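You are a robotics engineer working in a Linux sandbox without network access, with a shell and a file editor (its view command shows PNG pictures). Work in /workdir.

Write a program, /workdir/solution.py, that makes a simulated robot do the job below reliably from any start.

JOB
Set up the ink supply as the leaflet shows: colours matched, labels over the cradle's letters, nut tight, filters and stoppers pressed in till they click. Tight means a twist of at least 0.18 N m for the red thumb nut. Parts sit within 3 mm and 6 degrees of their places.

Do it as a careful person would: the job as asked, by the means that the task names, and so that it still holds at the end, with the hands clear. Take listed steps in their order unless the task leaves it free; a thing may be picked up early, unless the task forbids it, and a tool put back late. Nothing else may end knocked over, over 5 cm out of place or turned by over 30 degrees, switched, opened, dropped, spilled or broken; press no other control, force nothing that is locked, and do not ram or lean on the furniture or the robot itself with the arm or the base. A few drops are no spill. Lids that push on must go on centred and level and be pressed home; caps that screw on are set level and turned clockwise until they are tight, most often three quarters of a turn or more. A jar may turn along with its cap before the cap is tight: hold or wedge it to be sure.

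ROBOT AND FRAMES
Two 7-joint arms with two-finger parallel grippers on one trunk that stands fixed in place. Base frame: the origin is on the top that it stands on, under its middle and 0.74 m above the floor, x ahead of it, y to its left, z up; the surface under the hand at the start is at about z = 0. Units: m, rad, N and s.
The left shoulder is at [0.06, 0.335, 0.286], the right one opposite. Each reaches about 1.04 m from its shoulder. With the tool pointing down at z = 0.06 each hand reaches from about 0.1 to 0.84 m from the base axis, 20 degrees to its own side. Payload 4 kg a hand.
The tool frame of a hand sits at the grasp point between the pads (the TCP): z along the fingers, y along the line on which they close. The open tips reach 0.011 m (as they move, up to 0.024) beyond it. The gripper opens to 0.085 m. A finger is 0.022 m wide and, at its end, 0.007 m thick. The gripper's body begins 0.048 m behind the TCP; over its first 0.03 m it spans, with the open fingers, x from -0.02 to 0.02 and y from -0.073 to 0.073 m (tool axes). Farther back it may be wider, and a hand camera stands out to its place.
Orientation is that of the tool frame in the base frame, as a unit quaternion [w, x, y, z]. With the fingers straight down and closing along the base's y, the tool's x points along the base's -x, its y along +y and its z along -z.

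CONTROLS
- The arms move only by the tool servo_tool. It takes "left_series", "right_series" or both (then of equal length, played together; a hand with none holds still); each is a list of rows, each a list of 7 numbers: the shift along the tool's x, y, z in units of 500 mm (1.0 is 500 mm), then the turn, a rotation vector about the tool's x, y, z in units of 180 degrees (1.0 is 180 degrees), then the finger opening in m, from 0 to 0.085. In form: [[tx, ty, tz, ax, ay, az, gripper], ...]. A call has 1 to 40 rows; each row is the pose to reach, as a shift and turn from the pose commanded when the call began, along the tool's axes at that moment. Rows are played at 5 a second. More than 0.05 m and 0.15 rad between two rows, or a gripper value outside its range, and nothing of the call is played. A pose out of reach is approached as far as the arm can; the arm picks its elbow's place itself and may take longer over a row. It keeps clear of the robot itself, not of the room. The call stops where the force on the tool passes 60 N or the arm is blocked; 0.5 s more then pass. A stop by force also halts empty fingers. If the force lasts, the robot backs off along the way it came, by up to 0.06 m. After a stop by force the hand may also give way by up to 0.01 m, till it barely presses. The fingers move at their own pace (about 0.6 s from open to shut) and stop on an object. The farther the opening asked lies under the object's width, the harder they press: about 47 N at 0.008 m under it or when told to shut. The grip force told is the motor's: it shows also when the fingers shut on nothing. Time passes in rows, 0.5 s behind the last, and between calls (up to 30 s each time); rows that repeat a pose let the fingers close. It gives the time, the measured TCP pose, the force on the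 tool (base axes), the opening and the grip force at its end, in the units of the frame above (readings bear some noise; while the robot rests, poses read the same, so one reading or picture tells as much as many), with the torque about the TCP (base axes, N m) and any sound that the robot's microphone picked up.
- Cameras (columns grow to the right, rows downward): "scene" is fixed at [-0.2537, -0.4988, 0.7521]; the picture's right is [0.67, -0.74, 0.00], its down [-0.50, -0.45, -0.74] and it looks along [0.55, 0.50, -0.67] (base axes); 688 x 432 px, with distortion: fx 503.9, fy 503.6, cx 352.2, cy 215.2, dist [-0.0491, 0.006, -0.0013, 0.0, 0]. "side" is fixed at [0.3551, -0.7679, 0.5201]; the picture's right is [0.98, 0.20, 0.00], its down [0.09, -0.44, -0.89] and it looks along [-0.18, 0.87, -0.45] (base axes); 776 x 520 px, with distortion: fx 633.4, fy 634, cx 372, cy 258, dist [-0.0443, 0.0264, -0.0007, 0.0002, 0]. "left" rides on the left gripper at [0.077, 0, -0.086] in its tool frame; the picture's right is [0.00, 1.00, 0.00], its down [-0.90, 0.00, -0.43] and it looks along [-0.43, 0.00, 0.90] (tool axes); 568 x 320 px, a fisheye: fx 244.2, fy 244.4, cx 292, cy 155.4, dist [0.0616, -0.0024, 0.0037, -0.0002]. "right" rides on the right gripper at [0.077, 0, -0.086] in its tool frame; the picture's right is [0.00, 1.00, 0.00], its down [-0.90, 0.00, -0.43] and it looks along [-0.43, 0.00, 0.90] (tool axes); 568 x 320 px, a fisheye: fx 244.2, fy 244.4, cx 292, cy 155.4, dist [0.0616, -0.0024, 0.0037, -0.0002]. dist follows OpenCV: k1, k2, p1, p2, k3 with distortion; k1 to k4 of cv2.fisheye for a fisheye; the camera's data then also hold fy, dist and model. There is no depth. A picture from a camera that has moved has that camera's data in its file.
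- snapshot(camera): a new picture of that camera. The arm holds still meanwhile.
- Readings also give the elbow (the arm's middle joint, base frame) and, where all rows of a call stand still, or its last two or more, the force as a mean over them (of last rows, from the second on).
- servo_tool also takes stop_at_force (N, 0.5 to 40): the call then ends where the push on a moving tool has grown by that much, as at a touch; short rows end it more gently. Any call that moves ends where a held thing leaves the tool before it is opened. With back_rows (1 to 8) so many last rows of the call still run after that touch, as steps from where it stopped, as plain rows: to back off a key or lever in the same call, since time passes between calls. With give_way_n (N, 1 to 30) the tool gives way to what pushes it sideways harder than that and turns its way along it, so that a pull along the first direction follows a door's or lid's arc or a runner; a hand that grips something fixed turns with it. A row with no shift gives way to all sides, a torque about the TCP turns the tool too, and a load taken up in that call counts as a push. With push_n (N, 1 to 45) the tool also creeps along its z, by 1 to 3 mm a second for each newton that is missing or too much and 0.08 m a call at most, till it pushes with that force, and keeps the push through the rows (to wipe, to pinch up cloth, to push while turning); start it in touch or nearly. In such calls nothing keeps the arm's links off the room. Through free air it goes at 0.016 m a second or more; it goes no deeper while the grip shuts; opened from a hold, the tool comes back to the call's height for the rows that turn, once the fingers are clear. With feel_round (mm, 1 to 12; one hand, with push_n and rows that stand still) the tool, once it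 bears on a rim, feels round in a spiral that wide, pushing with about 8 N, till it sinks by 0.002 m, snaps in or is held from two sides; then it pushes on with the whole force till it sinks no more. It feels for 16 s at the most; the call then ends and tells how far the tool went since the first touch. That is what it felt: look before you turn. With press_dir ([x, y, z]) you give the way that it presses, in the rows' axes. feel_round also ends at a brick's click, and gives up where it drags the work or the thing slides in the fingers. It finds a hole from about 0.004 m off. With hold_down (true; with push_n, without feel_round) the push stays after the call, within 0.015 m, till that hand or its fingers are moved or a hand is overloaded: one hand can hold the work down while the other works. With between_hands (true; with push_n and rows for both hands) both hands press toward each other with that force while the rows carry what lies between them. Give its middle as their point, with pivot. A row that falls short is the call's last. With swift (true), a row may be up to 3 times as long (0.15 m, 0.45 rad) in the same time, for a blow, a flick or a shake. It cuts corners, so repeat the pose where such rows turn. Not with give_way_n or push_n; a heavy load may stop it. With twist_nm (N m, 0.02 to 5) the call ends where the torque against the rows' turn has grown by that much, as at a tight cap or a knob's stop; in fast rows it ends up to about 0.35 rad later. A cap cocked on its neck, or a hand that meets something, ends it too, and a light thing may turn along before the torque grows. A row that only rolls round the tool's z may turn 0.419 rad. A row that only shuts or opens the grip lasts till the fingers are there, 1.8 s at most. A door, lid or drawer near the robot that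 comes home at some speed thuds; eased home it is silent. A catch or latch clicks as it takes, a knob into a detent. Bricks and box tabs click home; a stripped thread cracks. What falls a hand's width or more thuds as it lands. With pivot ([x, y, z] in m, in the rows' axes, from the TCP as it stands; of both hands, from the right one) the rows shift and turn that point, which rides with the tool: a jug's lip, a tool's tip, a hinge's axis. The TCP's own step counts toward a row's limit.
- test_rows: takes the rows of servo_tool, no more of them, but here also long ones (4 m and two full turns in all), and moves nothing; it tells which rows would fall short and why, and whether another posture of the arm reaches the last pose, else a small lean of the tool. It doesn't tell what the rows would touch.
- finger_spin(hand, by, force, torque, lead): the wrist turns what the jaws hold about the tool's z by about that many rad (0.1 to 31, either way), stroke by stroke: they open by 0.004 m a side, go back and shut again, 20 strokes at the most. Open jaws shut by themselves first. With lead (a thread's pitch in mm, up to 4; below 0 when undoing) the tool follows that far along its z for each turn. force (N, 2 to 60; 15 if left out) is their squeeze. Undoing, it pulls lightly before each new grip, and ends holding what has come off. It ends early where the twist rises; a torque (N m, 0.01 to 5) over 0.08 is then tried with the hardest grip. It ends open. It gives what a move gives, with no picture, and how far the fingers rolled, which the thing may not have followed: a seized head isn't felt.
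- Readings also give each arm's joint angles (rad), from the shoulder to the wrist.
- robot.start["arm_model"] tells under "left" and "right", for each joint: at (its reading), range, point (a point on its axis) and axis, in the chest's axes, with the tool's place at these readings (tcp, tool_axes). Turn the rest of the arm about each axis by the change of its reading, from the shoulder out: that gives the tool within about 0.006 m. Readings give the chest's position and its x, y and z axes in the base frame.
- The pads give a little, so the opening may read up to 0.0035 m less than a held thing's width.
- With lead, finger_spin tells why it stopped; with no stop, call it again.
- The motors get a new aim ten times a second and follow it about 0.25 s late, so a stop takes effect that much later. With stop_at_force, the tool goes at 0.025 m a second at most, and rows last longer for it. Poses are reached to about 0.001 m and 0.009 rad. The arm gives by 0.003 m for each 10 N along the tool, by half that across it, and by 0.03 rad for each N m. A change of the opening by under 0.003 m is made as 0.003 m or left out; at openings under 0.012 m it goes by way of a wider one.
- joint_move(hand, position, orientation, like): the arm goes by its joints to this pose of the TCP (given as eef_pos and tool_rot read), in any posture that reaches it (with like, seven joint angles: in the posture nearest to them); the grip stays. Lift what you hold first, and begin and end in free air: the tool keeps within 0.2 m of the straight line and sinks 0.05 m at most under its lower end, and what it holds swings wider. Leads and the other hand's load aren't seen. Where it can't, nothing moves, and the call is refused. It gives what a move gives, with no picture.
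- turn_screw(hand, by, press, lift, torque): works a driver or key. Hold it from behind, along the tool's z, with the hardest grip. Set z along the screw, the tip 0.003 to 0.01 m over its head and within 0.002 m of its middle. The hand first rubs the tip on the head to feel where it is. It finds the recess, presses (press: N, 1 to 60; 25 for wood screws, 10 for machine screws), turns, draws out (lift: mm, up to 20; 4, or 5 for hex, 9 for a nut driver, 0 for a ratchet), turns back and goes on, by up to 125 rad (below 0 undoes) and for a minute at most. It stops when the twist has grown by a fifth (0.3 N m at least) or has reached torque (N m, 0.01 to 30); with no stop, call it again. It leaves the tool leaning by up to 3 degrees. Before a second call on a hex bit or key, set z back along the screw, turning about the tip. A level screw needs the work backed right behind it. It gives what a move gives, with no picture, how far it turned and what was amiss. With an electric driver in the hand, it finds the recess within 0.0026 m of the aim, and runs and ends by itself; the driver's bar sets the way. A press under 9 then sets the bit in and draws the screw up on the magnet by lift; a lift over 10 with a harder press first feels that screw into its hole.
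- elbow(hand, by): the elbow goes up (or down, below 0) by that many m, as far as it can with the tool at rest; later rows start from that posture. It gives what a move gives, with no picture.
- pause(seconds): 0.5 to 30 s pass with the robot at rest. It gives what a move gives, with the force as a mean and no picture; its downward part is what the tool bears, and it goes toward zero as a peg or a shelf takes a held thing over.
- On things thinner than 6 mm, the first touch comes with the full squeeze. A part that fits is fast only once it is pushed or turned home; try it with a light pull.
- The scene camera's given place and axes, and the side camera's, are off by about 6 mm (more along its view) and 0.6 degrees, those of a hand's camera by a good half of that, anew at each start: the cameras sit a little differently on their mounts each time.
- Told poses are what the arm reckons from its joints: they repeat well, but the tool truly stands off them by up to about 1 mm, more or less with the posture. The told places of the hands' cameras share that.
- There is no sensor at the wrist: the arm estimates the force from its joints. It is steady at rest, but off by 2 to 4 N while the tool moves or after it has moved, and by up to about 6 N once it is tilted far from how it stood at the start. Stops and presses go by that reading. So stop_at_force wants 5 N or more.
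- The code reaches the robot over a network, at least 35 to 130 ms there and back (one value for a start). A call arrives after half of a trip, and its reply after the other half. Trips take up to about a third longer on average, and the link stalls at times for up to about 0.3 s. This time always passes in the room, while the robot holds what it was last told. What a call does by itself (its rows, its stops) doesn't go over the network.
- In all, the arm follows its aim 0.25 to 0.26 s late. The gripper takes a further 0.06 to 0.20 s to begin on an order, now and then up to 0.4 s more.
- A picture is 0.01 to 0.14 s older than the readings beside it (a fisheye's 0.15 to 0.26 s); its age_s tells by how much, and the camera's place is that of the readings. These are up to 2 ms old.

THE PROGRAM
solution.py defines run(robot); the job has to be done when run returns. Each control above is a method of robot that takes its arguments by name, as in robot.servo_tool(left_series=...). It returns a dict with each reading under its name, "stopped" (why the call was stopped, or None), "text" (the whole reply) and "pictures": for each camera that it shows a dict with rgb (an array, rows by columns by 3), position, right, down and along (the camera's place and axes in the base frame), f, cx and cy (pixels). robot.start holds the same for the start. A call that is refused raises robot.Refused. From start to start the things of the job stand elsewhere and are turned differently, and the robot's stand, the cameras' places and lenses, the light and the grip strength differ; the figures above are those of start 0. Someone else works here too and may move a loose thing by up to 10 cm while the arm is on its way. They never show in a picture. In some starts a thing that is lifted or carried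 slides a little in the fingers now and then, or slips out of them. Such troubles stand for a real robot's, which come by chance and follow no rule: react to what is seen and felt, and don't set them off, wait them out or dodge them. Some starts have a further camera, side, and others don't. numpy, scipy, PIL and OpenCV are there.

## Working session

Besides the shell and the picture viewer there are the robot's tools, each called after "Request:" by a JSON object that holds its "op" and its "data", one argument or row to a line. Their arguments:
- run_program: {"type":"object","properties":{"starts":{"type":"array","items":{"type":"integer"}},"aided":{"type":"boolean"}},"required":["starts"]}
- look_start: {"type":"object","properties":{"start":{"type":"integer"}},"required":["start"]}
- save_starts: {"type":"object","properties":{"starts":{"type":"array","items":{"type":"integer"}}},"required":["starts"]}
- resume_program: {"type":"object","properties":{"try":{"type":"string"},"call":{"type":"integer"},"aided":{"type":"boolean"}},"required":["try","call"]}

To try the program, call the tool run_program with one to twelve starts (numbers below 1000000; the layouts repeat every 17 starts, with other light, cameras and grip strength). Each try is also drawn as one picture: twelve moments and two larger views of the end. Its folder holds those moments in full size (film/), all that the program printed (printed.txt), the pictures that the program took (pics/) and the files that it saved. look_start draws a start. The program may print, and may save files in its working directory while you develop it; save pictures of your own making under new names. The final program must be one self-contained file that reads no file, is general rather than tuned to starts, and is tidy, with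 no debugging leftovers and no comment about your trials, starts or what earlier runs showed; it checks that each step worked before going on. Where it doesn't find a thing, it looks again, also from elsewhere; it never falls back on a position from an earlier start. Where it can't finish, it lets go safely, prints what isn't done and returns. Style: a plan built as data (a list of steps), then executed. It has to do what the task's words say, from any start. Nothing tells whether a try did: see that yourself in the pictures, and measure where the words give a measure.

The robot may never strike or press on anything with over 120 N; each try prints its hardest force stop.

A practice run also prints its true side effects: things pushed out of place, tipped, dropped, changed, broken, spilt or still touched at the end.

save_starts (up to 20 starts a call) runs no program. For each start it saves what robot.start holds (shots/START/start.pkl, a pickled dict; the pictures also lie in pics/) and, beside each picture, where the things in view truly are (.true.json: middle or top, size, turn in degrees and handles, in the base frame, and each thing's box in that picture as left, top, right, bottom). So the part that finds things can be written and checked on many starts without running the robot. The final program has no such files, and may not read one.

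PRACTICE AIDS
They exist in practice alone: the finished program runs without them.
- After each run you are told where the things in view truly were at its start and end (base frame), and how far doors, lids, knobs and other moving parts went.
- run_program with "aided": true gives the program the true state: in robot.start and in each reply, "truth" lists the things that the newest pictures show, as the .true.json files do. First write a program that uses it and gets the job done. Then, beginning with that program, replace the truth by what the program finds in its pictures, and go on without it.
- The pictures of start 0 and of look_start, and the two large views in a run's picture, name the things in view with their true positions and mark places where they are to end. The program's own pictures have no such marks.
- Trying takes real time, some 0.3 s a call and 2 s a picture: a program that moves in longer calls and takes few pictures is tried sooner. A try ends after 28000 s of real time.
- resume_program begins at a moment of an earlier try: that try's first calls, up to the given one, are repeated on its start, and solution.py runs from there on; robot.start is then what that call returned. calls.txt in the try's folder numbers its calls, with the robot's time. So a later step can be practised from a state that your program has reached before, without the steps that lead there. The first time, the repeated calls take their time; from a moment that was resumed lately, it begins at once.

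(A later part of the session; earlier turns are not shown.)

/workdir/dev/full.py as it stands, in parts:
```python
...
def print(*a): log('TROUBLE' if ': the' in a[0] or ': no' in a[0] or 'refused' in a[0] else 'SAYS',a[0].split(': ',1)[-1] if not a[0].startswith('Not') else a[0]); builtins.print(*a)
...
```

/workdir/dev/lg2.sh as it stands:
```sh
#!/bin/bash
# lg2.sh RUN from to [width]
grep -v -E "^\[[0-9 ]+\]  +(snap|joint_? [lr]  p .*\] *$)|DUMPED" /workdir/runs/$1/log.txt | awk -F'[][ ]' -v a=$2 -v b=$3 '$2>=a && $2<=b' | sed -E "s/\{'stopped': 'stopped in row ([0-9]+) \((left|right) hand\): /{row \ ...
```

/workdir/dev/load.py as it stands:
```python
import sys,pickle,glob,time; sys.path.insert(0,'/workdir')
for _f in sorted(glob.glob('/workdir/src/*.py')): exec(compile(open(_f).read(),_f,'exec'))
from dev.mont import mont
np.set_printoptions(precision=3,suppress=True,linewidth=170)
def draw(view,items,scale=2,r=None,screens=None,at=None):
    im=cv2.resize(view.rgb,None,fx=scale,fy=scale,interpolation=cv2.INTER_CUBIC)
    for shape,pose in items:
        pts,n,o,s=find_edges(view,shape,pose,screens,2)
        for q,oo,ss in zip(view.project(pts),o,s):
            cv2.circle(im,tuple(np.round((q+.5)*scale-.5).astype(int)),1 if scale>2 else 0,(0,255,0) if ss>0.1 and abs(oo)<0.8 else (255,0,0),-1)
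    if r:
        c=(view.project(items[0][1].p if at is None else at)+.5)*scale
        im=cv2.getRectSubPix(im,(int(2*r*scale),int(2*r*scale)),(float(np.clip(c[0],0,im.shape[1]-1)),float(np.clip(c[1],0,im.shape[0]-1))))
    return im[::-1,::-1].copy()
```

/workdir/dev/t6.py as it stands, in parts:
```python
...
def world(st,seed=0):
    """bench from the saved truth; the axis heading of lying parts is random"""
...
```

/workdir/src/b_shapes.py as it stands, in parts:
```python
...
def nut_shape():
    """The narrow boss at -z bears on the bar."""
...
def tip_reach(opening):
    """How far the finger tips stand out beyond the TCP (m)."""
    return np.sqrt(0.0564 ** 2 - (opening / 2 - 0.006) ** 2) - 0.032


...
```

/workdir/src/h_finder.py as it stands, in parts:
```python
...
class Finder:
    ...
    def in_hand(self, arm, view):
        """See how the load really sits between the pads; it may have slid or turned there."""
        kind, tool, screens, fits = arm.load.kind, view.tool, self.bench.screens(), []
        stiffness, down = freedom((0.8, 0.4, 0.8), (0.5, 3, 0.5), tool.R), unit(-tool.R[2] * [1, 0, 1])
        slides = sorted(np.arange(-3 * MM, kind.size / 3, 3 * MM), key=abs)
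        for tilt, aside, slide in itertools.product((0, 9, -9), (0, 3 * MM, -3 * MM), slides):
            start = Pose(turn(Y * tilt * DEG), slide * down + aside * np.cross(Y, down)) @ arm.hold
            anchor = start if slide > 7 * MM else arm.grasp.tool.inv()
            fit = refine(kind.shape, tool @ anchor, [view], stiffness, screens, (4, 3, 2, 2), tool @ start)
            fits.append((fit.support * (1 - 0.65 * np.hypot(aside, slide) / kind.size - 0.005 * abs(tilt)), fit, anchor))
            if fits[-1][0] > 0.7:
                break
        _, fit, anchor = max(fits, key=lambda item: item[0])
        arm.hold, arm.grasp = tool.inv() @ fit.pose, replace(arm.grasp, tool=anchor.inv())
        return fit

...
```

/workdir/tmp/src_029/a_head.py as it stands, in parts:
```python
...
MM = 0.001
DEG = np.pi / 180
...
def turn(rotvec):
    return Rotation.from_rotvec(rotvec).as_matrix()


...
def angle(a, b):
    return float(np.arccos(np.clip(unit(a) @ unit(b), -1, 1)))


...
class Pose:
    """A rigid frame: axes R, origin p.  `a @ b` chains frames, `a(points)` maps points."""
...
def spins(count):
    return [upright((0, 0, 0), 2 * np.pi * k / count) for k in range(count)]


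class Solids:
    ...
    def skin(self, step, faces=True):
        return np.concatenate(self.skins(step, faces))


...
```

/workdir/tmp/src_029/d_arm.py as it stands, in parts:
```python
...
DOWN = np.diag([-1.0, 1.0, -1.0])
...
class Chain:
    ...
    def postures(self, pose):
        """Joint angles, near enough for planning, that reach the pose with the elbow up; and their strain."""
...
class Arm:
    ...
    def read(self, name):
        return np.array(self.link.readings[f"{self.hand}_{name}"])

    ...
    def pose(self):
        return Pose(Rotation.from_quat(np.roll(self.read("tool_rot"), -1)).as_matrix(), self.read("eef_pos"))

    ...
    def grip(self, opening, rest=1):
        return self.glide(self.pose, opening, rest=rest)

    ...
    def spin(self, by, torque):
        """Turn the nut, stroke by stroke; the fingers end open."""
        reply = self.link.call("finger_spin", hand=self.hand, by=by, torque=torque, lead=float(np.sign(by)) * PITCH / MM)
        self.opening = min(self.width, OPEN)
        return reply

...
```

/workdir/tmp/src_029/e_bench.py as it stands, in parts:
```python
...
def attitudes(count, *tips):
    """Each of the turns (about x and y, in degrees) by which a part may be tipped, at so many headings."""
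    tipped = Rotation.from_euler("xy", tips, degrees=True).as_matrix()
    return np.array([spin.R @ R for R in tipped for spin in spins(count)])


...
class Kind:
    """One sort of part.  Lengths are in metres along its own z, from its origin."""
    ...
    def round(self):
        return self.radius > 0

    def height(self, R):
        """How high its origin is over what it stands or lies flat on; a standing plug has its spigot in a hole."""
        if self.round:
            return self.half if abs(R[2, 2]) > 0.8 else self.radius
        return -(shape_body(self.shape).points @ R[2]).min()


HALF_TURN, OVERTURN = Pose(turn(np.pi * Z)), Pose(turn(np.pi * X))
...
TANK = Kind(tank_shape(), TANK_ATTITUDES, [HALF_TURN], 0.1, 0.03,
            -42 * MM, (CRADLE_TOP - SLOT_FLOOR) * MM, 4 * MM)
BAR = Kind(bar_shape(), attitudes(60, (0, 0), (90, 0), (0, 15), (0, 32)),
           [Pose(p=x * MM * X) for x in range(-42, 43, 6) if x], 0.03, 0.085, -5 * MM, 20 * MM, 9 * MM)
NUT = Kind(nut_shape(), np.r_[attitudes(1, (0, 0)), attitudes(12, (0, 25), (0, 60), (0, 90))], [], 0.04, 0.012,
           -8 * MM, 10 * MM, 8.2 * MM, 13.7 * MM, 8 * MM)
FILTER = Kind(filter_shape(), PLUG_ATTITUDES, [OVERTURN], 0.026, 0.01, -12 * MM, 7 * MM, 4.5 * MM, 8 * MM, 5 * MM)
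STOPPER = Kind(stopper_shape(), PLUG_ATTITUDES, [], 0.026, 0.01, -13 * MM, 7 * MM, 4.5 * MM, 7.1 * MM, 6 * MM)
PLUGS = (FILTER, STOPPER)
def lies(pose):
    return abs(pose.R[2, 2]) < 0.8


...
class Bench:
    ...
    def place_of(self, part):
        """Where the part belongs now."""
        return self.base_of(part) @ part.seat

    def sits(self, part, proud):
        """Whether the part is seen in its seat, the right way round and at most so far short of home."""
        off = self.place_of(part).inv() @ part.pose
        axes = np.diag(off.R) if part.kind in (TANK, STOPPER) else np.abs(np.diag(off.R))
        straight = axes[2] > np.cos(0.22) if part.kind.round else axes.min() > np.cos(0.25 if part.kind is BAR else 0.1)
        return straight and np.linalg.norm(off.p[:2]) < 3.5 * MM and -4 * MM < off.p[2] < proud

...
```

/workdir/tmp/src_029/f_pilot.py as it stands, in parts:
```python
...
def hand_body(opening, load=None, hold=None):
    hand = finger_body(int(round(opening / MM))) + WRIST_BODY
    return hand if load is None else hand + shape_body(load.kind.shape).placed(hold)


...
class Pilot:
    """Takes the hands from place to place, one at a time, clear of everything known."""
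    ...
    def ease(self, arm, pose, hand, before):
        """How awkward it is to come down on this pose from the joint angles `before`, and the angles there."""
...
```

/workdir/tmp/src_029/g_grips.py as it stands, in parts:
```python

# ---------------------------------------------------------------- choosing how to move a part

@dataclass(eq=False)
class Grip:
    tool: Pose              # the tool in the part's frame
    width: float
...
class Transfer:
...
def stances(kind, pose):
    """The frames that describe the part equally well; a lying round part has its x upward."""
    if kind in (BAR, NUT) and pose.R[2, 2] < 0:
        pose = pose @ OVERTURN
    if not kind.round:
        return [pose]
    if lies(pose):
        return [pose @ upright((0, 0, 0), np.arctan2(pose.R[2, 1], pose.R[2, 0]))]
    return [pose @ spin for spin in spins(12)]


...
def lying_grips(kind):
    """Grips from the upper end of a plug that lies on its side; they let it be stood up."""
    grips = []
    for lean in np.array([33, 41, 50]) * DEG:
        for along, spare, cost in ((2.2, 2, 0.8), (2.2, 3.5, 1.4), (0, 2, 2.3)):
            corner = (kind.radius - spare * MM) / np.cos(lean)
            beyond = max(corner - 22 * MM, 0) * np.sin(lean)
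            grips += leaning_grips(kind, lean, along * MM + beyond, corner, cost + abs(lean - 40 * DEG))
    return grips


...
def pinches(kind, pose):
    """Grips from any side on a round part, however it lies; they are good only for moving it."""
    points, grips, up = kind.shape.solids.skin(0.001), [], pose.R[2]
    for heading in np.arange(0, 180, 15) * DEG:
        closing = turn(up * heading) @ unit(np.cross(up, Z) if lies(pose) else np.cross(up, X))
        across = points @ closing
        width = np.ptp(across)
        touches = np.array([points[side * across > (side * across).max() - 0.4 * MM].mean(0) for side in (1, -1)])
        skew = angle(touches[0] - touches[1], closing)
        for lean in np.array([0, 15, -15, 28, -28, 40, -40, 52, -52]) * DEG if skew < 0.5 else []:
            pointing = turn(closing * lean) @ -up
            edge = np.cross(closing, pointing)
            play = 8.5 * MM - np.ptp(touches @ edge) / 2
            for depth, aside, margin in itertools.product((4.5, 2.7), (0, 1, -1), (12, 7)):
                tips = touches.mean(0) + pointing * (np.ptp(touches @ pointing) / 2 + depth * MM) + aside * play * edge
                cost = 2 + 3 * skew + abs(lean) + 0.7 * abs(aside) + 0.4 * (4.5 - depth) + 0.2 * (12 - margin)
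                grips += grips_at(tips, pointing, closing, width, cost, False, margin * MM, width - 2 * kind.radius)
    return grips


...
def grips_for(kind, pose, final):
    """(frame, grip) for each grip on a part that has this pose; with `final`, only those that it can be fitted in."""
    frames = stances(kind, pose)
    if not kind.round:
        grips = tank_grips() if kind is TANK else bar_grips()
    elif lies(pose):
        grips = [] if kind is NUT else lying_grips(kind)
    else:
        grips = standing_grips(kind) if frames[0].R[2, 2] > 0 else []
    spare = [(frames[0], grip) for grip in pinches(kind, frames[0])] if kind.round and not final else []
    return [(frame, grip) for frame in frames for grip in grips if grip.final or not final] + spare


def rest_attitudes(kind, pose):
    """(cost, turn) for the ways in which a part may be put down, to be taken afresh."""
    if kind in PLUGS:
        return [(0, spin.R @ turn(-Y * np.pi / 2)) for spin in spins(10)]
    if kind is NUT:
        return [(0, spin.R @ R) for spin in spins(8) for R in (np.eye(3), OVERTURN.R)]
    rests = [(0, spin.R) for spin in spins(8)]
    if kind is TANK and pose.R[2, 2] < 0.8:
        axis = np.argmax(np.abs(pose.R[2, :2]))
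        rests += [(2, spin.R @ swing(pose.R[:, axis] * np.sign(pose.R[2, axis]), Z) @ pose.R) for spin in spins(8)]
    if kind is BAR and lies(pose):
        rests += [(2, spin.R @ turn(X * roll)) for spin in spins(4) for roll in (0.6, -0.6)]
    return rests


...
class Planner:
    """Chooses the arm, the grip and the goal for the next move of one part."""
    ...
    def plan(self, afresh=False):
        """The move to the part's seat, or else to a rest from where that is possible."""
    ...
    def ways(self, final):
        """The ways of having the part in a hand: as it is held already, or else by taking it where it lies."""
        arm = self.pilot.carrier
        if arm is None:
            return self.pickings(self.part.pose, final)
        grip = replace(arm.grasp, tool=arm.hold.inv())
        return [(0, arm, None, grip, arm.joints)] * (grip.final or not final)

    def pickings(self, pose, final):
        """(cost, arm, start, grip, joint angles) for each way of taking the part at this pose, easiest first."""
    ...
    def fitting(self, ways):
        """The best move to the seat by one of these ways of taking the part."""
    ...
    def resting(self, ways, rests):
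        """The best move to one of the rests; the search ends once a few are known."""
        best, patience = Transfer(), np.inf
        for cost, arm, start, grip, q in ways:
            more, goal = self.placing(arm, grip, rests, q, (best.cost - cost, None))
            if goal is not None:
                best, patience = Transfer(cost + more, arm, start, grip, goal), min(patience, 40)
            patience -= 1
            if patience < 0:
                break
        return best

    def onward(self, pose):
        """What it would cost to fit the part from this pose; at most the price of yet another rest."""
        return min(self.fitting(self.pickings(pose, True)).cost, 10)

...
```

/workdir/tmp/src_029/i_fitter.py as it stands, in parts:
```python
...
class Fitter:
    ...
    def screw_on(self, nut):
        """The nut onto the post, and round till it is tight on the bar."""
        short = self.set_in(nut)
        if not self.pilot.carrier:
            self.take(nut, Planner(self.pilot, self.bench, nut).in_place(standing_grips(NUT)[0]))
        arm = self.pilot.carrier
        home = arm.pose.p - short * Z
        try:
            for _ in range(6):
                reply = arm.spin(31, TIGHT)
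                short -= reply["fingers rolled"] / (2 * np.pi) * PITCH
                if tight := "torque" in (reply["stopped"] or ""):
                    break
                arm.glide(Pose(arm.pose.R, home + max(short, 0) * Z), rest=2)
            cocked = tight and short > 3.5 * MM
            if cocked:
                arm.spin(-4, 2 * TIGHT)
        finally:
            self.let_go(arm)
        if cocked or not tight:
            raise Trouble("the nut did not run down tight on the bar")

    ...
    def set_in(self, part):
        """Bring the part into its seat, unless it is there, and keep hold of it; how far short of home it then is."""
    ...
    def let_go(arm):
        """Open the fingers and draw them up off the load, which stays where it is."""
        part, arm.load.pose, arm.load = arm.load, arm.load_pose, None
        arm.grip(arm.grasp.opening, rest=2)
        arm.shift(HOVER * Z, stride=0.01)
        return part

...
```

```bash
cd /workdir && python3 - <<'E'
from dev.sub import sub
sub('e_bench.py','''NUT = Kind(nut_shape(), np.r_[attitudes(1, (0, 0)), attitudes(12, (0, 25), (0, 60), (0, 90))], [], 0.04, 0.012,
           -8 * MM, 10 * MM, 8.2 * MM, 13.7 * MM, 8 * MM)''',
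'''NUT_ATTITUDES = np.r_[attitudes(1, (0, 0), (0, 180)), attitudes(12, (0, 25), (0, 60), (0, 90), (0, 120), (0, 155))]
NUT = Kind(nut_shape(), NUT_ATTITUDES, [OVERTURN], 0.04, 0.012, -8 * MM, 10 * MM, 8.2 * MM, 13.7 * MM, 8 * MM)''',
'''axes = np.diag(off.R) if part.kind in (TANK, STOPPER) else np.abs(np.diag(off.R))''',
'''axes = np.abs(np.diag(off.R)) if part.kind in (BAR, FILTER) else np.diag(off.R)''')
sub('g_grips.py','if kind in (BAR, NUT) and pose.R[2, 2] < 0:','if kind is BAR and pose.R[2, 2] < 0:',
'''    """Grips from any side on a round part, however it lies; they are good only for moving it."""
    points, grips, up = kind.shape.solids.skin(0.001), [], pose.R[2]
    for heading in np.arange(0, 180, 15) * DEG:''',
'''    """Grips from any side on a lying round part, or along y on a standing one; they are good only for moving it."""
    points, grips, up = kind.shape.solids.skin(0.001), [], pose.R[2]
    for heading in np.arange(0, 180, 15) * DEG if lies(pose) else [0]:''',
'''    spare = [(frames[0], grip) for grip in pinches(kind, frames[0])] if kind.round and not final else []
''','''    spare = [(frame, grip) for frame in frames for grip in pinches(kind, frame)] if kind.round and not final else []
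''',
'''    if kind in PLUGS:
        return [(0, spin.R @ turn(-Y * np.pi / 2)) for spin in spins(10)]
    if kind is NUT:
        return [(0, spin.R @ R) for spin in spins(8) for R in (np.eye(3), OVERTURN.R)]
    rests = [(0, spin.R) for spin in spins(8)]
''','''    rests = [(0, spin.R) for spin in spins(8) if kind not in PLUGS]
    if kind in PLUGS or kind is NUT and pose.R[2, 2] < 0.8:
        rests += [(0, spin.R @ turn(-Y * np.pi / 2)) for spin in spins(10)]
''')
sub('i_fitter.py','''                if tight := "torque" in (reply["stopped"] or ""):
                    break
''','''                tight = "torque" in (reply["stopped"] or "")
                if tight or arm.width < NUT.radius or short < -4 * MM:
                    break
''')
sub('h_finder.py','fit.support * (1 - 0.65 * np.hypot(aside, slide) / kind.size - 0.005 * abs(tilt))','fit.support - 0.45 * np.hypot(aside, slide) / kind.size - 0.003 * abs(tilt)')
E
cat tmp/t30.out; cat > dev/t62.py <<'E'
__name__='x'; exec(open('/workdir/dev/t6.py').read())
for st in map(int,sys.argv[1:]):
  for case in ('flip','lie'):
    class R: start=pickle.load(open(f'shots/{st}/start.pkl','rb'))
    b=world(st,0); pil=Pilot(R,b); t=time.time(); rng=np.random.default_rng(st)
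    if st in(1,7,16): pil.crew=pil.arms[1:]
    for p in b.parts[:5]: p.pose=b.place_of(p); p.fitted=True
    p=b.parts[5]; s=''
    p.pose=p.pose@OVERTURN if case=='flip' else Pose(turn(Z*rng.uniform(0,7))@turn(Y*np.pi/2),(*p.pose.p[:2],.009+.0137))
    for k in range(4):
        try: T=Planner(pil,b,p).plan()
        except Trouble: s+='NONE'; break
        pil.active=T.arm; p.pose=T.goal
        s+='%s%.0f/%.0f z%.1f'%(T.arm.hand[0],T.cost,angle(T.grip.tool.R[:,2],-Z)/DEG,T.goal.R[2,2])
        if T.final: break
        s+=' > '; p.pose=Pose(T.goal.R,(*T.goal.p[:2],.009+p.kind.height(T.goal.R)))
    print(st,case,s,'%.0fs'%(time.time()-t),flush=True)
E
OMP_NUM_THREADS=1 python3 dev/t62.py 0 1 2 3 5 11 13 16; OMP_NUM_THREADS=1 python3 dev/t6.py 0 16
```

```text
028_start34 43s 2 1 1 1 10 1 0 0 1 0 1 1 1 1
16 blaT:r2/0 cyaT:r2/30 yelT:r3/0 magT:r2/15 cla:r2/14 thu:r2/0 fil:r5/90>r2/41 fil:r5/50 fil:r5/90>r3/50 fil:r7/90>r4/50 blaS:r7/90>r3/41 cyaS:NONE yelS:r3/33 magS:r3/41 32sTraceback (most recent call last):
  File "/workdir/dev/t62.py", line 1, in <module>
    __name__='x'; exec(open('/workdir/dev/t6.py').read())
                  ~~~~^^^^^^^^^^^^^^^^^^^^^^^^^^^^^^^^^^^
  File "<string>", line 1, in <module>
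  File "<string>", line 2, in <module>
  File "/workdir/src/e_bench.py", line 53, in <module>
    @dataclass(eq=False)
     ~~~~~~~~~^^^^^^^^^^
    return _process_class(cls, init, repr, eq, order, unsafe_hash,
                          frozen, match_args, kw_only, slots,
                          weakref_slot)
    and _is_type(type, cls, dataclasses, dataclasses.KW_ONLY,
        ~~~~~~~~^^^^^^^^^^^^^^^^^^^^^^^^^^^^^^^^^^^^^^^^^^^^^
                 _is_kw_only))):
                 ^^^^^^^^^^^^
    ns = sys.modules.get(cls.__module__).__dict__
         ^^^^^^^^^^^^^^^^^^^^^^^^^^^^^^^^^^^^^^^^
AttributeError: 'NoneType' object has no attribute '__dict__'. Did you mean: '__dir__'?
```

```bash
cd /workdir && sed -i "s/__name__='x'; exec(open('\/workdir\/dev\/t6.py').read())/exec(open('\/workdir\/dev\/t6.py').read().split('if __name__')[0])/" dev/t62.py && OMP_NUM_THREADS=1 python3 dev/t62.py 0 1 3 11 16; cat tmp/t30.out; awk '/^-- /{n++} n==17' truth_all.txt
```

```text
0 flip r18/140 z0.0 > r12/90 z0.0 > r12/90 z0.0 > r12/90 z0.0 >  43s
0 lie l8/62 z1.0 > r1/0 z1.0 9s
1 flip r18/128 z0.0 > r12/90 z0.0 > r12/90 z0.0 > r12/90 z0.0 >  39s
1 lie r10/62 z1.0 > r1/0 z1.0 10s
3 flip l18/140 z0.0 > l6/62 z1.0 > l0/0 z1.0 15s
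3 lie l13/90 z0.0 > l12/90 z0.0 > l12/90 z0.0 > l12/90 z0.0 >  41s
11 flip l18/140 z0.0 > l12/90 z0.0 > l12/90 z0.0 > l12/90 z0.0 >  40s
11 lie l13/90 z0.0 > l12/90 z0.0 > l12/90 z0.0 > l12/90 z0.0 >  41s
16 flip r18/128 z0.0 > r12/90 z0.0 > r12/90 z0.0 > r12/90 z0.0 >  39s
16 lie r9/62 z1.0 > r2/0 z1.0 8s
028_start34 43s 2 1 1 1 10 1 0 0 1 0 1 1 1 1
028_start35 38s 1 3 2 2 2 2 2 2 1 2 2 2 2 2
028_start36 53s 1 5 2 2 2 0 2 2 2 2 1 2 2 2
028_start38 49s ? ? ? ? ? ? ? ? ? ? ? ? ? ?
028_start39 59s ? ? ? ? ? ? ? ? ? ? ? ? ? ?
028_start40 57s 1 1 1 1 1 1 1 1 1 1 1 1 2 1
028_start41 39s 1 1 1 1 3 1 1 1 1 1 1 1 1 1
-- 16 ['scene', 'left', 'right', 'side']
   air filter         0.408 -0.633 0.017 -135.0 91 
   air filter         0.443 -0.537 0.017 -161.0 91 
   air filter         0.471 -0.415 0.017 -75.0 91 
   air filter         0.487 -0.353 0.017 31.0 91 
   black ink tank     0.353 -0.149 0.057 143.0 0 
   black stopper      0.25 -0.732 0.007 -110.0 91 
   clamp bar          0.475 -0.56 0.023 -90.0 0 
   cyan ink tank      0.479 -0.042 0.057 100.0 0 
   cyan stopper       0.217 -0.53 0.01 -117.0 180 
   ink supply leaflet 0.626 -0.39 0.133 -89.0 0 
   ink tank cradle    0.295 -0.384 0.068 9.0 0 
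   magenta ink tank   0.346 -0.081 0.057 -18.0 0 
   magenta stopper    0.199 -0.62 0.007 127.0 91 
   red thumb nut      0.395 -0.556 0.017 -33.0 0 
   yellow ink tank    0.417 -0.148 0.057 -156.0 0 
   yellow stopper     0.213 -0.555 0.007 -56.0 91 
```

```bash
cd /workdir && ls shots/16/pics runs/029_start67/pics | head -30
```

```text
runs/029_start67/pics:
000_left.json
000_left.png
000_right.json
000_right.png
000_scene.json
000_scene.png
000_side.json
000_side.png
007_left.json
007_left.png
014_right.json
014_right.png
018_right.json
018_right.png
020_right.json
020_right.png
023_right.json
023_right.png
027_right.json
027_right.png
029_right.json
029_right.png
032_right.json
032_right.png
034_right.json
034_right.png
037_right.json
037_right.png
039_right.json
```

```bash
cd /workdir && python3 - <<'E'
from dev.sub import sub
sub('g_grips.py','''        """The best move to one of the rests; the search ends once a few are known."""''','''        """The best move to one of the rests; the search ends once a few are known that lead on to the seat."""''',
'''                best, patience = Transfer(cost + more, arm, start, grip, goal), min(patience, 40)
''','''                best, patience = Transfer(cost + more, arm, start, grip, goal), min(patience, 40 if more < DETOUR else 400)
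''',
'''        return min(self.fitting(self.pickings(pose, True)).cost, 10)''','''        return min(self.fitting(self.pickings(pose, True)).cost, DETOUR)''',
'''# ---------------------------------------------------------------- choosing how to move a part
''','''# ---------------------------------------------------------------- choosing how to move a part

DETOUR = 10     # the cost of having to put a part down once more

''')
E
cat > dev/t63.py <<'E'
exec(open('/workdir/dev/t6.py').read().split('if __name__')[0])
st=16
class R: start=pickle.load(open(f'shots/{st}/start.pkl','rb'))
b=world(st,0); pil=Pilot(R,b); t=time.time(); pil.crew=pil.arms[1:]
p=b.parts[11]
for q in b.parts:
    if q is not p: q.pose=b.place_of(q); q.fitted=True
s=''
for k in range(4):
    try: P=Planner(pil,b,p); print(len(P.ways(False))); T=P.plan()
    except Trouble: s+='NONE'; break
    pil.active=T.arm; p.pose=T.goal
    s+='%s%.0f/%.0f z%.1f'%(T.arm.hand[0],T.cost,angle(T.grip.tool.R[:,2],-Z)/DEG,T.goal.R[2,2])
    if T.final: break
    s+=' > '; p.pose=Pose(T.goal.R,(*T.goal.p[:2],.009+p.kind.height(T.goal.R)))
print(s,time.time()-t)
E
OMP_NUM_THREADS=1 python3 dev/t63.py; OMP_NUM_THREADS=1 python3 dev/t62.py 0 3 11; cat tmp/t30.out
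```

```text
48
NONE 13.529062032699585
0 flip r18/140 z0.0 > r12/90 z0.0 > r12/90 z0.0 > r12/90 z0.0 >  86s
0 lie l7/50 z1.0 > r1/0 z1.0 6s
3 flip r18/128 z0.0 > l7/62 z1.0 > l0/0 z1.0 23s
3 lie l13/90 z0.0 > l12/90 z0.0 > l12/90 z0.0 > l12/90 z0.0 >  107s
11 flip l18/140 z0.0 > r7/50 z1.0 > r0/0 z1.0 19s
11 lie l13/90 z0.0 > l7/50 z1.0 > l0/0 z1.0 31s
028_start34 43s 2 1 1 1 10 1 0 0 1 0 1 1 1 1
028_start35 38s 1 3 2 2 2 2 2 2 1 2 2 2 2 2
028_start36 53s 1 5 2 2 2 0 2 2 2 2 1 2 2 2
028_start38 49s ? ? ? ? ? ? ? ? ? ? ? ? ? ?
028_start39 59s ? ? ? ? ? ? ? ? ? ? ? ? ? ?
028_start40 57s 1 1 1 1 1 1 1 1 1 1 1 1 2 1
028_start41 39s 1 1 1 1 3 1 1 1 1 1 1 1 1 1
028_start42 45s 3 2 2 2 3 1 2 3 2 2 1 1 5 1
028_start44 46s ? ? ? ? ? ? ? ? ? ? ? ? ? ?
029_start66 42s 2 2 2 2 2 2 1 1 2 2 1 2 1 2
```

```bash
cd /workdir && python3 - <<'E'
from dev.sub import sub
sub('g_grips.py','grips = [] if kind is NUT else lying_grips(kind)','grips = lying_grips(kind)',
'''"""Grips from the upper end of a plug that lies on its side; they let it be stood up."""''','''"""Grips from the upper end of a round part that lies on its side; they let it be stood up."""''')
sub('i_fitter.py','''        short = self.set_in(nut)
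        if not self.pilot.carrier:
''','''        short, arm = self.set_in(nut), self.pilot.carrier
        if arm and angle(arm.pose.R[:, 2], -Z) > 12 * DEG:      # only an upright hand can turn it
            self.let_go(arm)
        if not self.pilot.carrier:
''')
E
cat > dev/t64.py <<'E'
exec(open('/workdir/dev/t6.py').read().split('if __name__')[0])
st=16
class R: start=pickle.load(open(f'shots/{st}/start.pkl','rb'))
b=world(st,0); pil=Pilot(R,b); t=time.time(); pil.crew=pil.arms[1:]
p=b.parts[11]
for q in b.parts:
    if q is not p: q.pose=b.place_of(q); q.fitted=True
P=Planner(pil,b,p); W=P.ways(False); print(p.pose.p,p.pose.R)
for w in W: T=w[2]@w[3].tool; print('%.1f'%w[0],T.R[:,2].round(2),T.R[:,1].round(2),T.R[:,0].round(2),(T.p+T.R[:,2]*tip_reach(.014)-p.pose.p)*1000,w[3].margin)
E
OMP_NUM_THREADS=1 python3 dev/t64.py & OMP_NUM_THREADS=1 python3 dev/t62.py 0 3 11 16; wait
```

```text
[ 0.217 -0.53   0.007] [[ 0.891 -0.454 -0.   ]
 [-0.454 -0.891  0.   ]
 [-0.     0.    -1.   ]]
5.0 [-0.47 -0.02 -0.88] [-0.05  1.   -0.  ] [-0.88 -0.05  0.47] [-9.605 -0.503  0.366] 0.012
5.0 [-0.47 -0.02 -0.88] [-0.05  1.   -0.  ] [-0.88 -0.05  0.47] [-9.605 -0.503  0.366] 0.012
5.1 [-0.64 -0.03 -0.77] [-0.05  1.   -0.  ] [-0.76 -0.04  0.64] [-9.392 -0.492  2.365] 0.012
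5.1 [-0.64 -0.03 -0.77] [-0.05  1.   -0.  ] [-0.76 -0.04  0.64] [-9.392 -0.492  2.365] 0.012
5.1 [-0.47 -0.02 -0.88] [ 0.05 -1.    0.  ] [ 0.88  0.05 -0.47] [-9.605 -0.503  0.366] 0.012
5.1 [-0.47 -0.02 -0.88] [ 0.05 -1.    0.  ] [ 0.88  0.05 -0.47] [-9.605 -0.503  0.366] 0.012
5.3 [-0.64 -0.03 -0.77] [ 0.05 -1.    0.  ] [ 0.76  0.04 -0.64] [-9.392 -0.492  2.365] 0.012
5.3 [-0.64 -0.03 -0.77] [ 0.05 -1.    0.  ] [ 0.76  0.04 -0.64] [-9.392 -0.492  2.365] 0.012
5.3 [-0.47 -0.02 -0.88] [-0.05  1.   -0.  ] [-0.88 -0.05  0.47] [-8.761 -0.459  1.955] 0.012
5.3 [-0.47 -0.02 -0.88] [-0.05  1.   -0.  ] [-0.88 -0.05  0.47] [-8.761 -0.459  1.955] 0.012
5.5 [-0.47 -0.02 -0.88] [ 0.05 -1.    0.  ] [ 0.88  0.05 -0.47] [-8.761 -0.459  1.955] 0.012
5.5 [-0.47 -0.02 -0.88] [ 0.05 -1.    0.  ] [ 0.88  0.05 -0.47] [-8.761 -0.459  1.955] 0.012
5.6 [-0.26 -0.01 -0.97] [-0.05  1.   -0.  ] [-0.96 -0.05  0.26] [-9.363 -0.491 -1.798] 0.012
5.6 [-0.26 -0.01 -0.97] [-0.05  1.   -0.  ] [-0.96 -0.05  0.26] [-9.363 -0.491 -1.798] 0.012
5.7 [-0.26 -0.01 -0.97] [ 0.05 -1.    0.  ] [ 0.96  0.05 -0.26] [-9.363 -0.491 -1.798] 0.012
5.7 [-0.26 -0.01 -0.97] [ 0.05 -1.    0.  ] [ 0.96  0.05 -0.26] [-9.363 -0.491 -1.798] 0.012
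5.7 [-0.64 -0.03 -0.77] [-0.05  1.   -0.  ] [-0.76 -0.04  0.64] [-8.237 -0.432  3.744] 0.012
5.7 [-0.64 -0.03 -0.77] [-0.05  1.   -0.  ] [-0.76 -0.04  0.64] [-8.237 -0.432  3.744] 0.012
5.8 [-0.26 -0.01 -0.97] [-0.05  1.   -0.  ] [-0.96 -0.05  0.26] [-8.897 -0.466 -0.06 ] 0.012
5.8 [-0.26 -0.01 -0.97] [-0.05  1.   -0.  ] [-0.96 -0.05  0.26] [-8.897 -0.466 -0.06 ] 0.012
5.9 [-0.64 -0.03 -0.77] [ 0.05 -1.    0.  ] [ 0.76  0.04 -0.64] [-8.237 -0.432  3.744] 0.012
5.9 [-0.64 -0.03 -0.77] [ 0.05 -1.    0.  ] [ 0.76  0.04 -0.64] [-8.237 -0.432  3.744] 0.012
6.0 [-0.47 -0.02 -0.88] [-0.05  1.   -0.  ] [-0.88 -0.05  0.47] [-9.605 -0.503  0.366] 0.007
6.0 [-0.47 -0.02 -0.88] [-0.05  1.   -0.  ] [-0.88 -0.05  0.47] [-9.605 -0.503  0.366] 0.007
6.0 [-0.26 -0.01 -0.97] [ 0.05 -1.    0.  ] [ 0.96  0.05 -0.26] [-8.897 -0.466 -0.06 ] 0.012
6.0 [-0.26 -0.01 -0.97] [ 0.05 -1.    0.  ] [ 0.96  0.05 -0.26] [-8.897 -0.466 -0.06 ] 0.012
6.1 [-0.64 -0.03 -0.77] [-0.05  1.   -0.  ] [-0.76 -0.04  0.64] [-9.392 -0.492  2.365] 0.007
6.1 [-0.64 -0.03 -0.77] [-0.05  1.   -0.  ] [-0.76 -0.04  0.64] [-9.392 -0.492  2.365] 0.007
6.1 [-0.47 -0.02 -0.88] [ 0.05 -1.    0.  ] [ 0.88  0.05 -0.47] [-9.605 -0.503  0.366] 0.007
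6.1 [-0.47 -0.02 -0.88] [ 0.05 -1.    0.  ] [ 0.88  0.05 -0.47] [-9.605 -0.503  0.366] 0.007
6.3 [-0.64 -0.03 -0.77] [ 0.05 -1.    0.  ] [ 0.76  0.04 -0.64] [-9.392 -0.492  2.365] 0.007
6.3 [-0.64 -0.03 -0.77] [ 0.05 -1.    0.  ] [ 0.76  0.04 -0.64] [-9.392 -0.492  2.365] 0.007
6.3 [-0.47 -0.02 -0.88] [-0.05  1.   -0.  ] [-0.88 -0.05  0.47] [-8.761 -0.459  1.955] 0.007
6.3 [-0.47 -0.02 -0.88] [-0.05  1.   -0.  ] [-0.88 -0.05  0.47] [-8.761 -0.459  1.955] 0.007
6.5 [-0.47 -0.02 -0.88] [ 0.05 -1.    0.  ] [ 0.88  0.05 -0.47] [-8.761 -0.459  1.955] 0.007
6.5 [-0.47 -0.02 -0.88] [ 0.05 -1.    0.  ] [ 0.88  0.05 -0.47] [-8.761 -0.459  1.955] 0.007
6.6 [-0.26 -0.01 -0.97] [-0.05  1.   -0.  ] [-0.96 -0.05  0.26] [-9.363 -0.491 -1.798] 0.007
6.6 [-0.26 -0.01 -0.97] [-0.05  1.   -0.  ] [-0.96 -0.05  0.26] [-9.363 -0.491 -1.798] 0.007
6.7 [-0.26 -0.01 -0.97] [ 0.05 -1.    0.  ] [ 0.96  0.05 -0.26] [-9.363 -0.491 -1.798] 0.007
6.7 [-0.26 -0.01 -0.97] [ 0.05 -1.    0.  ] [ 0.96  0.05 -0.26] [-9.363 -0.491 -1.798] 0.007
6.7 [-0.64 -0.03 -0.77] [-0.05  1.   -0.  ] [-0.76 -0.04  0.64] [-8.237 -0.432  3.744] 0.007
6.7 [-0.64 -0.03 -0.77] [-0.05  1.   -0.  ] [-0.76 -0.04  0.64] [-8.237 -0.432  3.744] 0.007
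6.9 [-0.64 -0.03 -0.77] [ 0.05 -1.    0.  ] [ 0.76  0.04 -0.64] [-8.237 -0.432  3.744] 0.007
6.9 [-0.64 -0.03 -0.77] [ 0.05 -1.    0.  ] [ 0.76  0.04 -0.64] [-8.237 -0.432  3.744] 0.007
6.9 [-0.26 -0.01 -0.97] [-0.05  1.   -0.  ] [-0.96 -0.05  0.26] [-8.897 -0.466 -0.06 ] 0.007
6.9 [-0.26 -0.01 -0.97] [-0.05  1.   -0.  ] [-0.96 -0.05  0.26] [-8.897 -0.466 -0.06 ] 0.007
7.1 [-0.26 -0.01 -0.97] [ 0.05 -1.    0.  ] [ 0.96  0.05 -0.26] [-8.897 -0.466 -0.06 ] 0.007
7.1 [-0.26 -0.01 -0.97] [ 0.05 -1.    0.  ] [ 0.96  0.05 -0.26] [-8.897 -0.466 -0.06 ] 0.007
0 flip r12/140 z0.0 > l4/50 z1.0 14s
0 lie l3/50 z1.0 0s
3 flip l11/140 z0.0 > l2/41 z1.0 17s
3 lie l6/90 z0.0 > r3/50 z1.0 7s
11 flip r11/140 z0.0 > r2/41 z1.0 14s
11 lie r6/90 z0.0 > r2/41 z1.0 5s
16 flip r11/128 z0.0 > r2/41 z1.0 14s
16 lie r3/50 z1.0 0s
```

```bash
cd /workdir && bash dev/lg2.sh 029_start67 280 420 200 | head -70; cat > dev/t65.py <<'E'
exec(open('/workdir/dev/t6.py').read().split('if __name__')[0])
class R: start=pickle.load(open(f'shots/16/start.pkl','rb'))
b=world(16,0); pil=Pilot(R,b); a=pil.arms[1]; c=a.chain; print(c.lengths,c.shoulder,c.limits)
for d in (.15,.16,.17,.18,.19,.2,.22):
    out=[]
    for lean in (0,3,6,9,12,15,20):
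        best=np.inf
        for s in spins(12):
            P=Pose(turn(Y*lean*DEG)@s.R@DOWN,(.06+d,-.335,.158)); q,st=c.postures(P)
            best=min(best,pil.ease(a,P,hand_body(0),a.joints)[0])
        out.append('%.1f'%best)
    print(d,out)
E
OMP_NUM_THREADS=1 python3 dev/t65.py
```

```text
[283 837] servo r {saf: 7} p [ 366.3 -336.6 133.8] F [-1. -4. 3.] w 15.5 {row 12 FORCE; the'} 
[283 837] lower: short -0.1
[289 850] servo r {saf: 7} p [ 365.8 -356.7 158. ] F [ 1. -3. 2.] w 0.0 {row 23 FORCE; the'} 
[295 857] servo r p [ 365.9 -357. 156.1] F [-2. -3. 35.] w 0.0 {'heard': 'snap'} 
[296 858] press: 1
[297 860] FITTED filter of the black tank
[305 872] located filter of the cyan tank [ 407.57 -632.3 17.71] z[-0.7 -0.71 -0. ] yaw -2.2 ERR [ 0.9 -0. 0.7] tilt 91/90
[305 872] plan 0s filter of the cyan tank right cost 3.2 final 1 lean 50 w 16.0+12 goal [ 221.96 -379.05 122. ] z[0. 0. 1.] yaw 68.7
[309 880] confirm filter of the cyan tank 0.53 n 124 moved [-0.4 -0.16 -0.12] [ 0.34 -0.33 0.37] ERR [ 0.5 -0.2 0.6] tilt 91/91
[311 884] servo r {saf: 7} p [ 398.8 -640.7 37.1] F [ 0. -2. 1.] w 28.5 
[313 888] servo r {saf: 25} p [ 399.1 -641.1 77.3] F [ 1. -0. 1.] w 15.5 
[317 899] in_hand 0.68 n 80 moved [-0.11 0.01 1.24] [ 0.08 -2.31 0.1 ] ERR [ 1. -0.3 -0.6] tilt 1/2
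[317 899] base_in ['0.56/30', '0.67/98'] moved [ 0.64 -0.53 0.26] [ 0.03 -0.1 -0.42] load rel [-1.7 0.3 27.08] mm [ 1.33 -2.09 60.37] deg
[318 901] servo r {saf: 7} p [ 230.4 -359.8 144.5] F [-1. -3. 0.] w 15.5 
[319 901] in_hand 0.66 n 80 moved [-0.05 0.05 -0.11] [-0.07 -1.32 -0.1 ] ERR [ 0.7 0.4 -0.2] tilt 1/2
[319 901] base_in ['0.59/92', '0.59/90'] moved [ 0.5 -0.4 0.45] [ 0.01 -0.04 -0.43] load rel [ 0.33 0.31 10.21] mm [ 0.74 -1.41 60.37] deg
[322 908] servo r {saf: 7} p [ 229.2 -360.5 133.9] F [-0. -3. 3.] w 15.5 {row 13 FORCE; the'} 
[322 908] lower: short 0.4
[324 911] TROUBLE the filter of the cyan tank cannot be got at
[337 934] located filter of the yellow tank [ 470.86 -416.33 18.1 ] z[ 0.27 -0.96 -0. ] yaw 17.1 ERR [ 0.7 -0.9 1.1] tilt 91/90
[337 934] plan 0s filter of the yellow tank right cost 2.4 final 1 lean 50 w 16.0+12 goal [ 327.19 -362.98 122. ] z[0. 0. 1.] yaw 83.7
[341 941] confirm filter of the yellow tank 0.57 n 124 moved [ 0.15 -0.9 -0.22] [0.55 0.16 0.13] ERR [ 0.9 -1.8 0.9] tilt 91/91
[343 944] servo r {saf: 7} p [ 474.6 -429.1 37.5] F [1. 0. 0.] w 28.1 
[345 948] servo r {saf: 25} p [ 474.3 -429.1 77.8] F [ 1. 1. -1.] w 15.5 
[349 959] in_hand 0.67 n 78 moved [-0.47 -0.22 1.23] [-0.05 -2.24 -0.06] ERR [1.1 0.5 1.2] tilt 1/2
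[349 959] base_in ['0.53/87', '0.73/75'] moved [ 0.78 -0.53 -0.03] [0.05 0.03 0.12] load rel [-0.97 -0.32 27.2 ] mm [ 1.28 -1.59 75.1 ] deg
[350 961] servo r {saf: 7} p [ 329.6 -342.6 145.5] F [ 1. -2. 0.] w 15.5 
[351 961] in_hand 0.62 n 80 moved [-0.15 0.07 0.11] [-0.09 -0.34 -0.13] ERR [0.7 0.8 0.5] tilt 1/0
[351 961] base_in ['0.37/58', '0.78/61'] moved [ 0.67 -0.69 0.01] [-0.03 0.01 -0.03] load rel [-0.18 0.47 10.69] mm [ 0.22 -0.33 75.34] deg
[355 969] servo r {saf: 7} p [ 329.3 -342.7 136.4] F [ 2. -3. 1.] w 15.5 {row 12 FORCE; the'} 
[355 969] lower: short 1.7
[361 982] servo r {saf: 7} p [ 327.6 -363.3 157.7] F [ 0. -3. 1.] w 0.0 {row 24 FORCE; the'} 
[366 988] servo r p [ 328.2 -363.9 156.2] F [-2. 0. 36.] w 0.0 {'heard': 'snap'} 
[367 989] press: 1
[368 991] FITTED filter of the yellow tank
[379 1011] located filter of the magenta tank [ 487.71 -352.03 17.94] z[ 0.86 0.5 -0. ] yaw -74.4 ERR [ 1.3 -0.2 0.9] tilt 91/90
[379 1011] plan 5s filter of the magenta tank right cost 5.6 final 0 lean 90 w 23.2+12 goal [ 404.33 -249.19 17. ] z[0.31 0.95 0. ] yaw -108.0
[381 1018] confirm filter of the magenta tank 0.74 n 116 moved [-0.08 -0.07 0.02] [-0. 0. -0.11] ERR [ 1.3 -0.3 1. ] tilt 91/90
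[383 1021] servo r {saf: 7} p [ 486.9 -352.8 37.5] F [ 2. -1. 1.] w 35.2 
[385 1026] servo r {saf: 25} p [ 487.1 -352.1 77.9] F [ 1. -2. -1.] w 22.9 
[387 1031] servo r {saf: 7} p [ 404.8 -249.8 37.1] F [ 0. -1. 4.] w 22.9 
[399 1056] located filter of the magenta tank [ 404.97 -249.09 17.83] z[ 0.31 0.95 -0. ] yaw 156.2 ERR [ 0.8 -0.5 0.8] tilt 91/90
[399 1056] plan 1s filter of the magenta tank left cost 2.8 final 1 lean 33 w 16.0+12 goal [ 259.67 -373.29 122. ] z[0. 0. 1.] yaw 113.7
[406 1071] confirm filter of the magenta tank 0.67 n 138 moved [-0.54 1.28 -0.09] [-0.49 0.16 -0.29] ERR [0.3 0.8 0.7] tilt 91/91
[408 1074] servo l {saf: 7} p [ 409.5 -232.1 33.4] F [ 2. -3. 3.] w 28.5 
[410 1079] servo l {saf: 25} p [ 409.9 -232.3 73.7] F [ 3. -3. 2.] w 15.5 
[415 1088] in_hand 0.63 n 92 moved [ 0.75 -0.32 0.8 ] [ 0. 2.83 -0. ] ERR [-0.9 0.8 0.3] tilt 1/3
[415 1088] base_in ['0.63/267', '0.61/142'] moved [-0.27 -0.53 -0.25] [ 0.01 -0.09 -0.35] load rel [-0.11 1.24 25.88] mm [ 2.63 -1.86 105.22] deg
[416 1090] servo l {saf: 7} p [ 252.5 -359.1 150.6] F [ 1. -2. 0.] w 15.5 
[417 1090] in_hand 0.65 n 92 moved [-0.22 -0.01 0.07] [-0.04 -0.65 0.03] ERR [-0.8 0.9 0.6] tilt 2/1
[417 1090] base_in ['0.58/118', '0.58/118'] moved [ 0.93 -0.69 0.35] [ 0.18 -0.16 -0.24] load rel [-0.55 -0.6 11.61] mm [ -0.79 0.47 105.16] deg
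[0.421 0.314 0.31 ] [ 0.06  -0.33   0.286] [[-3.054 -2.199 -3.054  0.035 -3.054 -2.042 -3.054]
 [ 3.054  2.199  3.054  2.531  3.054  2.042  3.054]]
0.15 ['inf', 'inf', 'inf', '2.3', '2.0', '1.7', '1.3']
0.16 ['inf', 'inf', '2.4', '2.1', '1.8', '1.5', '1.1']
0.17 ['inf', '2.6', '2.2', '1.9', '1.6', '1.3', '0.9']
0.18 ['inf', '2.3', '2.0', '1.6', '1.3', '1.1', '0.7']
0.19 ['2.5', '2.1', '1.7', '1.4', '1.2', '0.9', '0.6']
0.2 ['2.2', '1.8', '1.5', '1.2', '1.0', '0.8', '0.5']
0.22 ['1.8', '1.4', '1.1', '0.9', '0.7', '0.5', '0.3']
```

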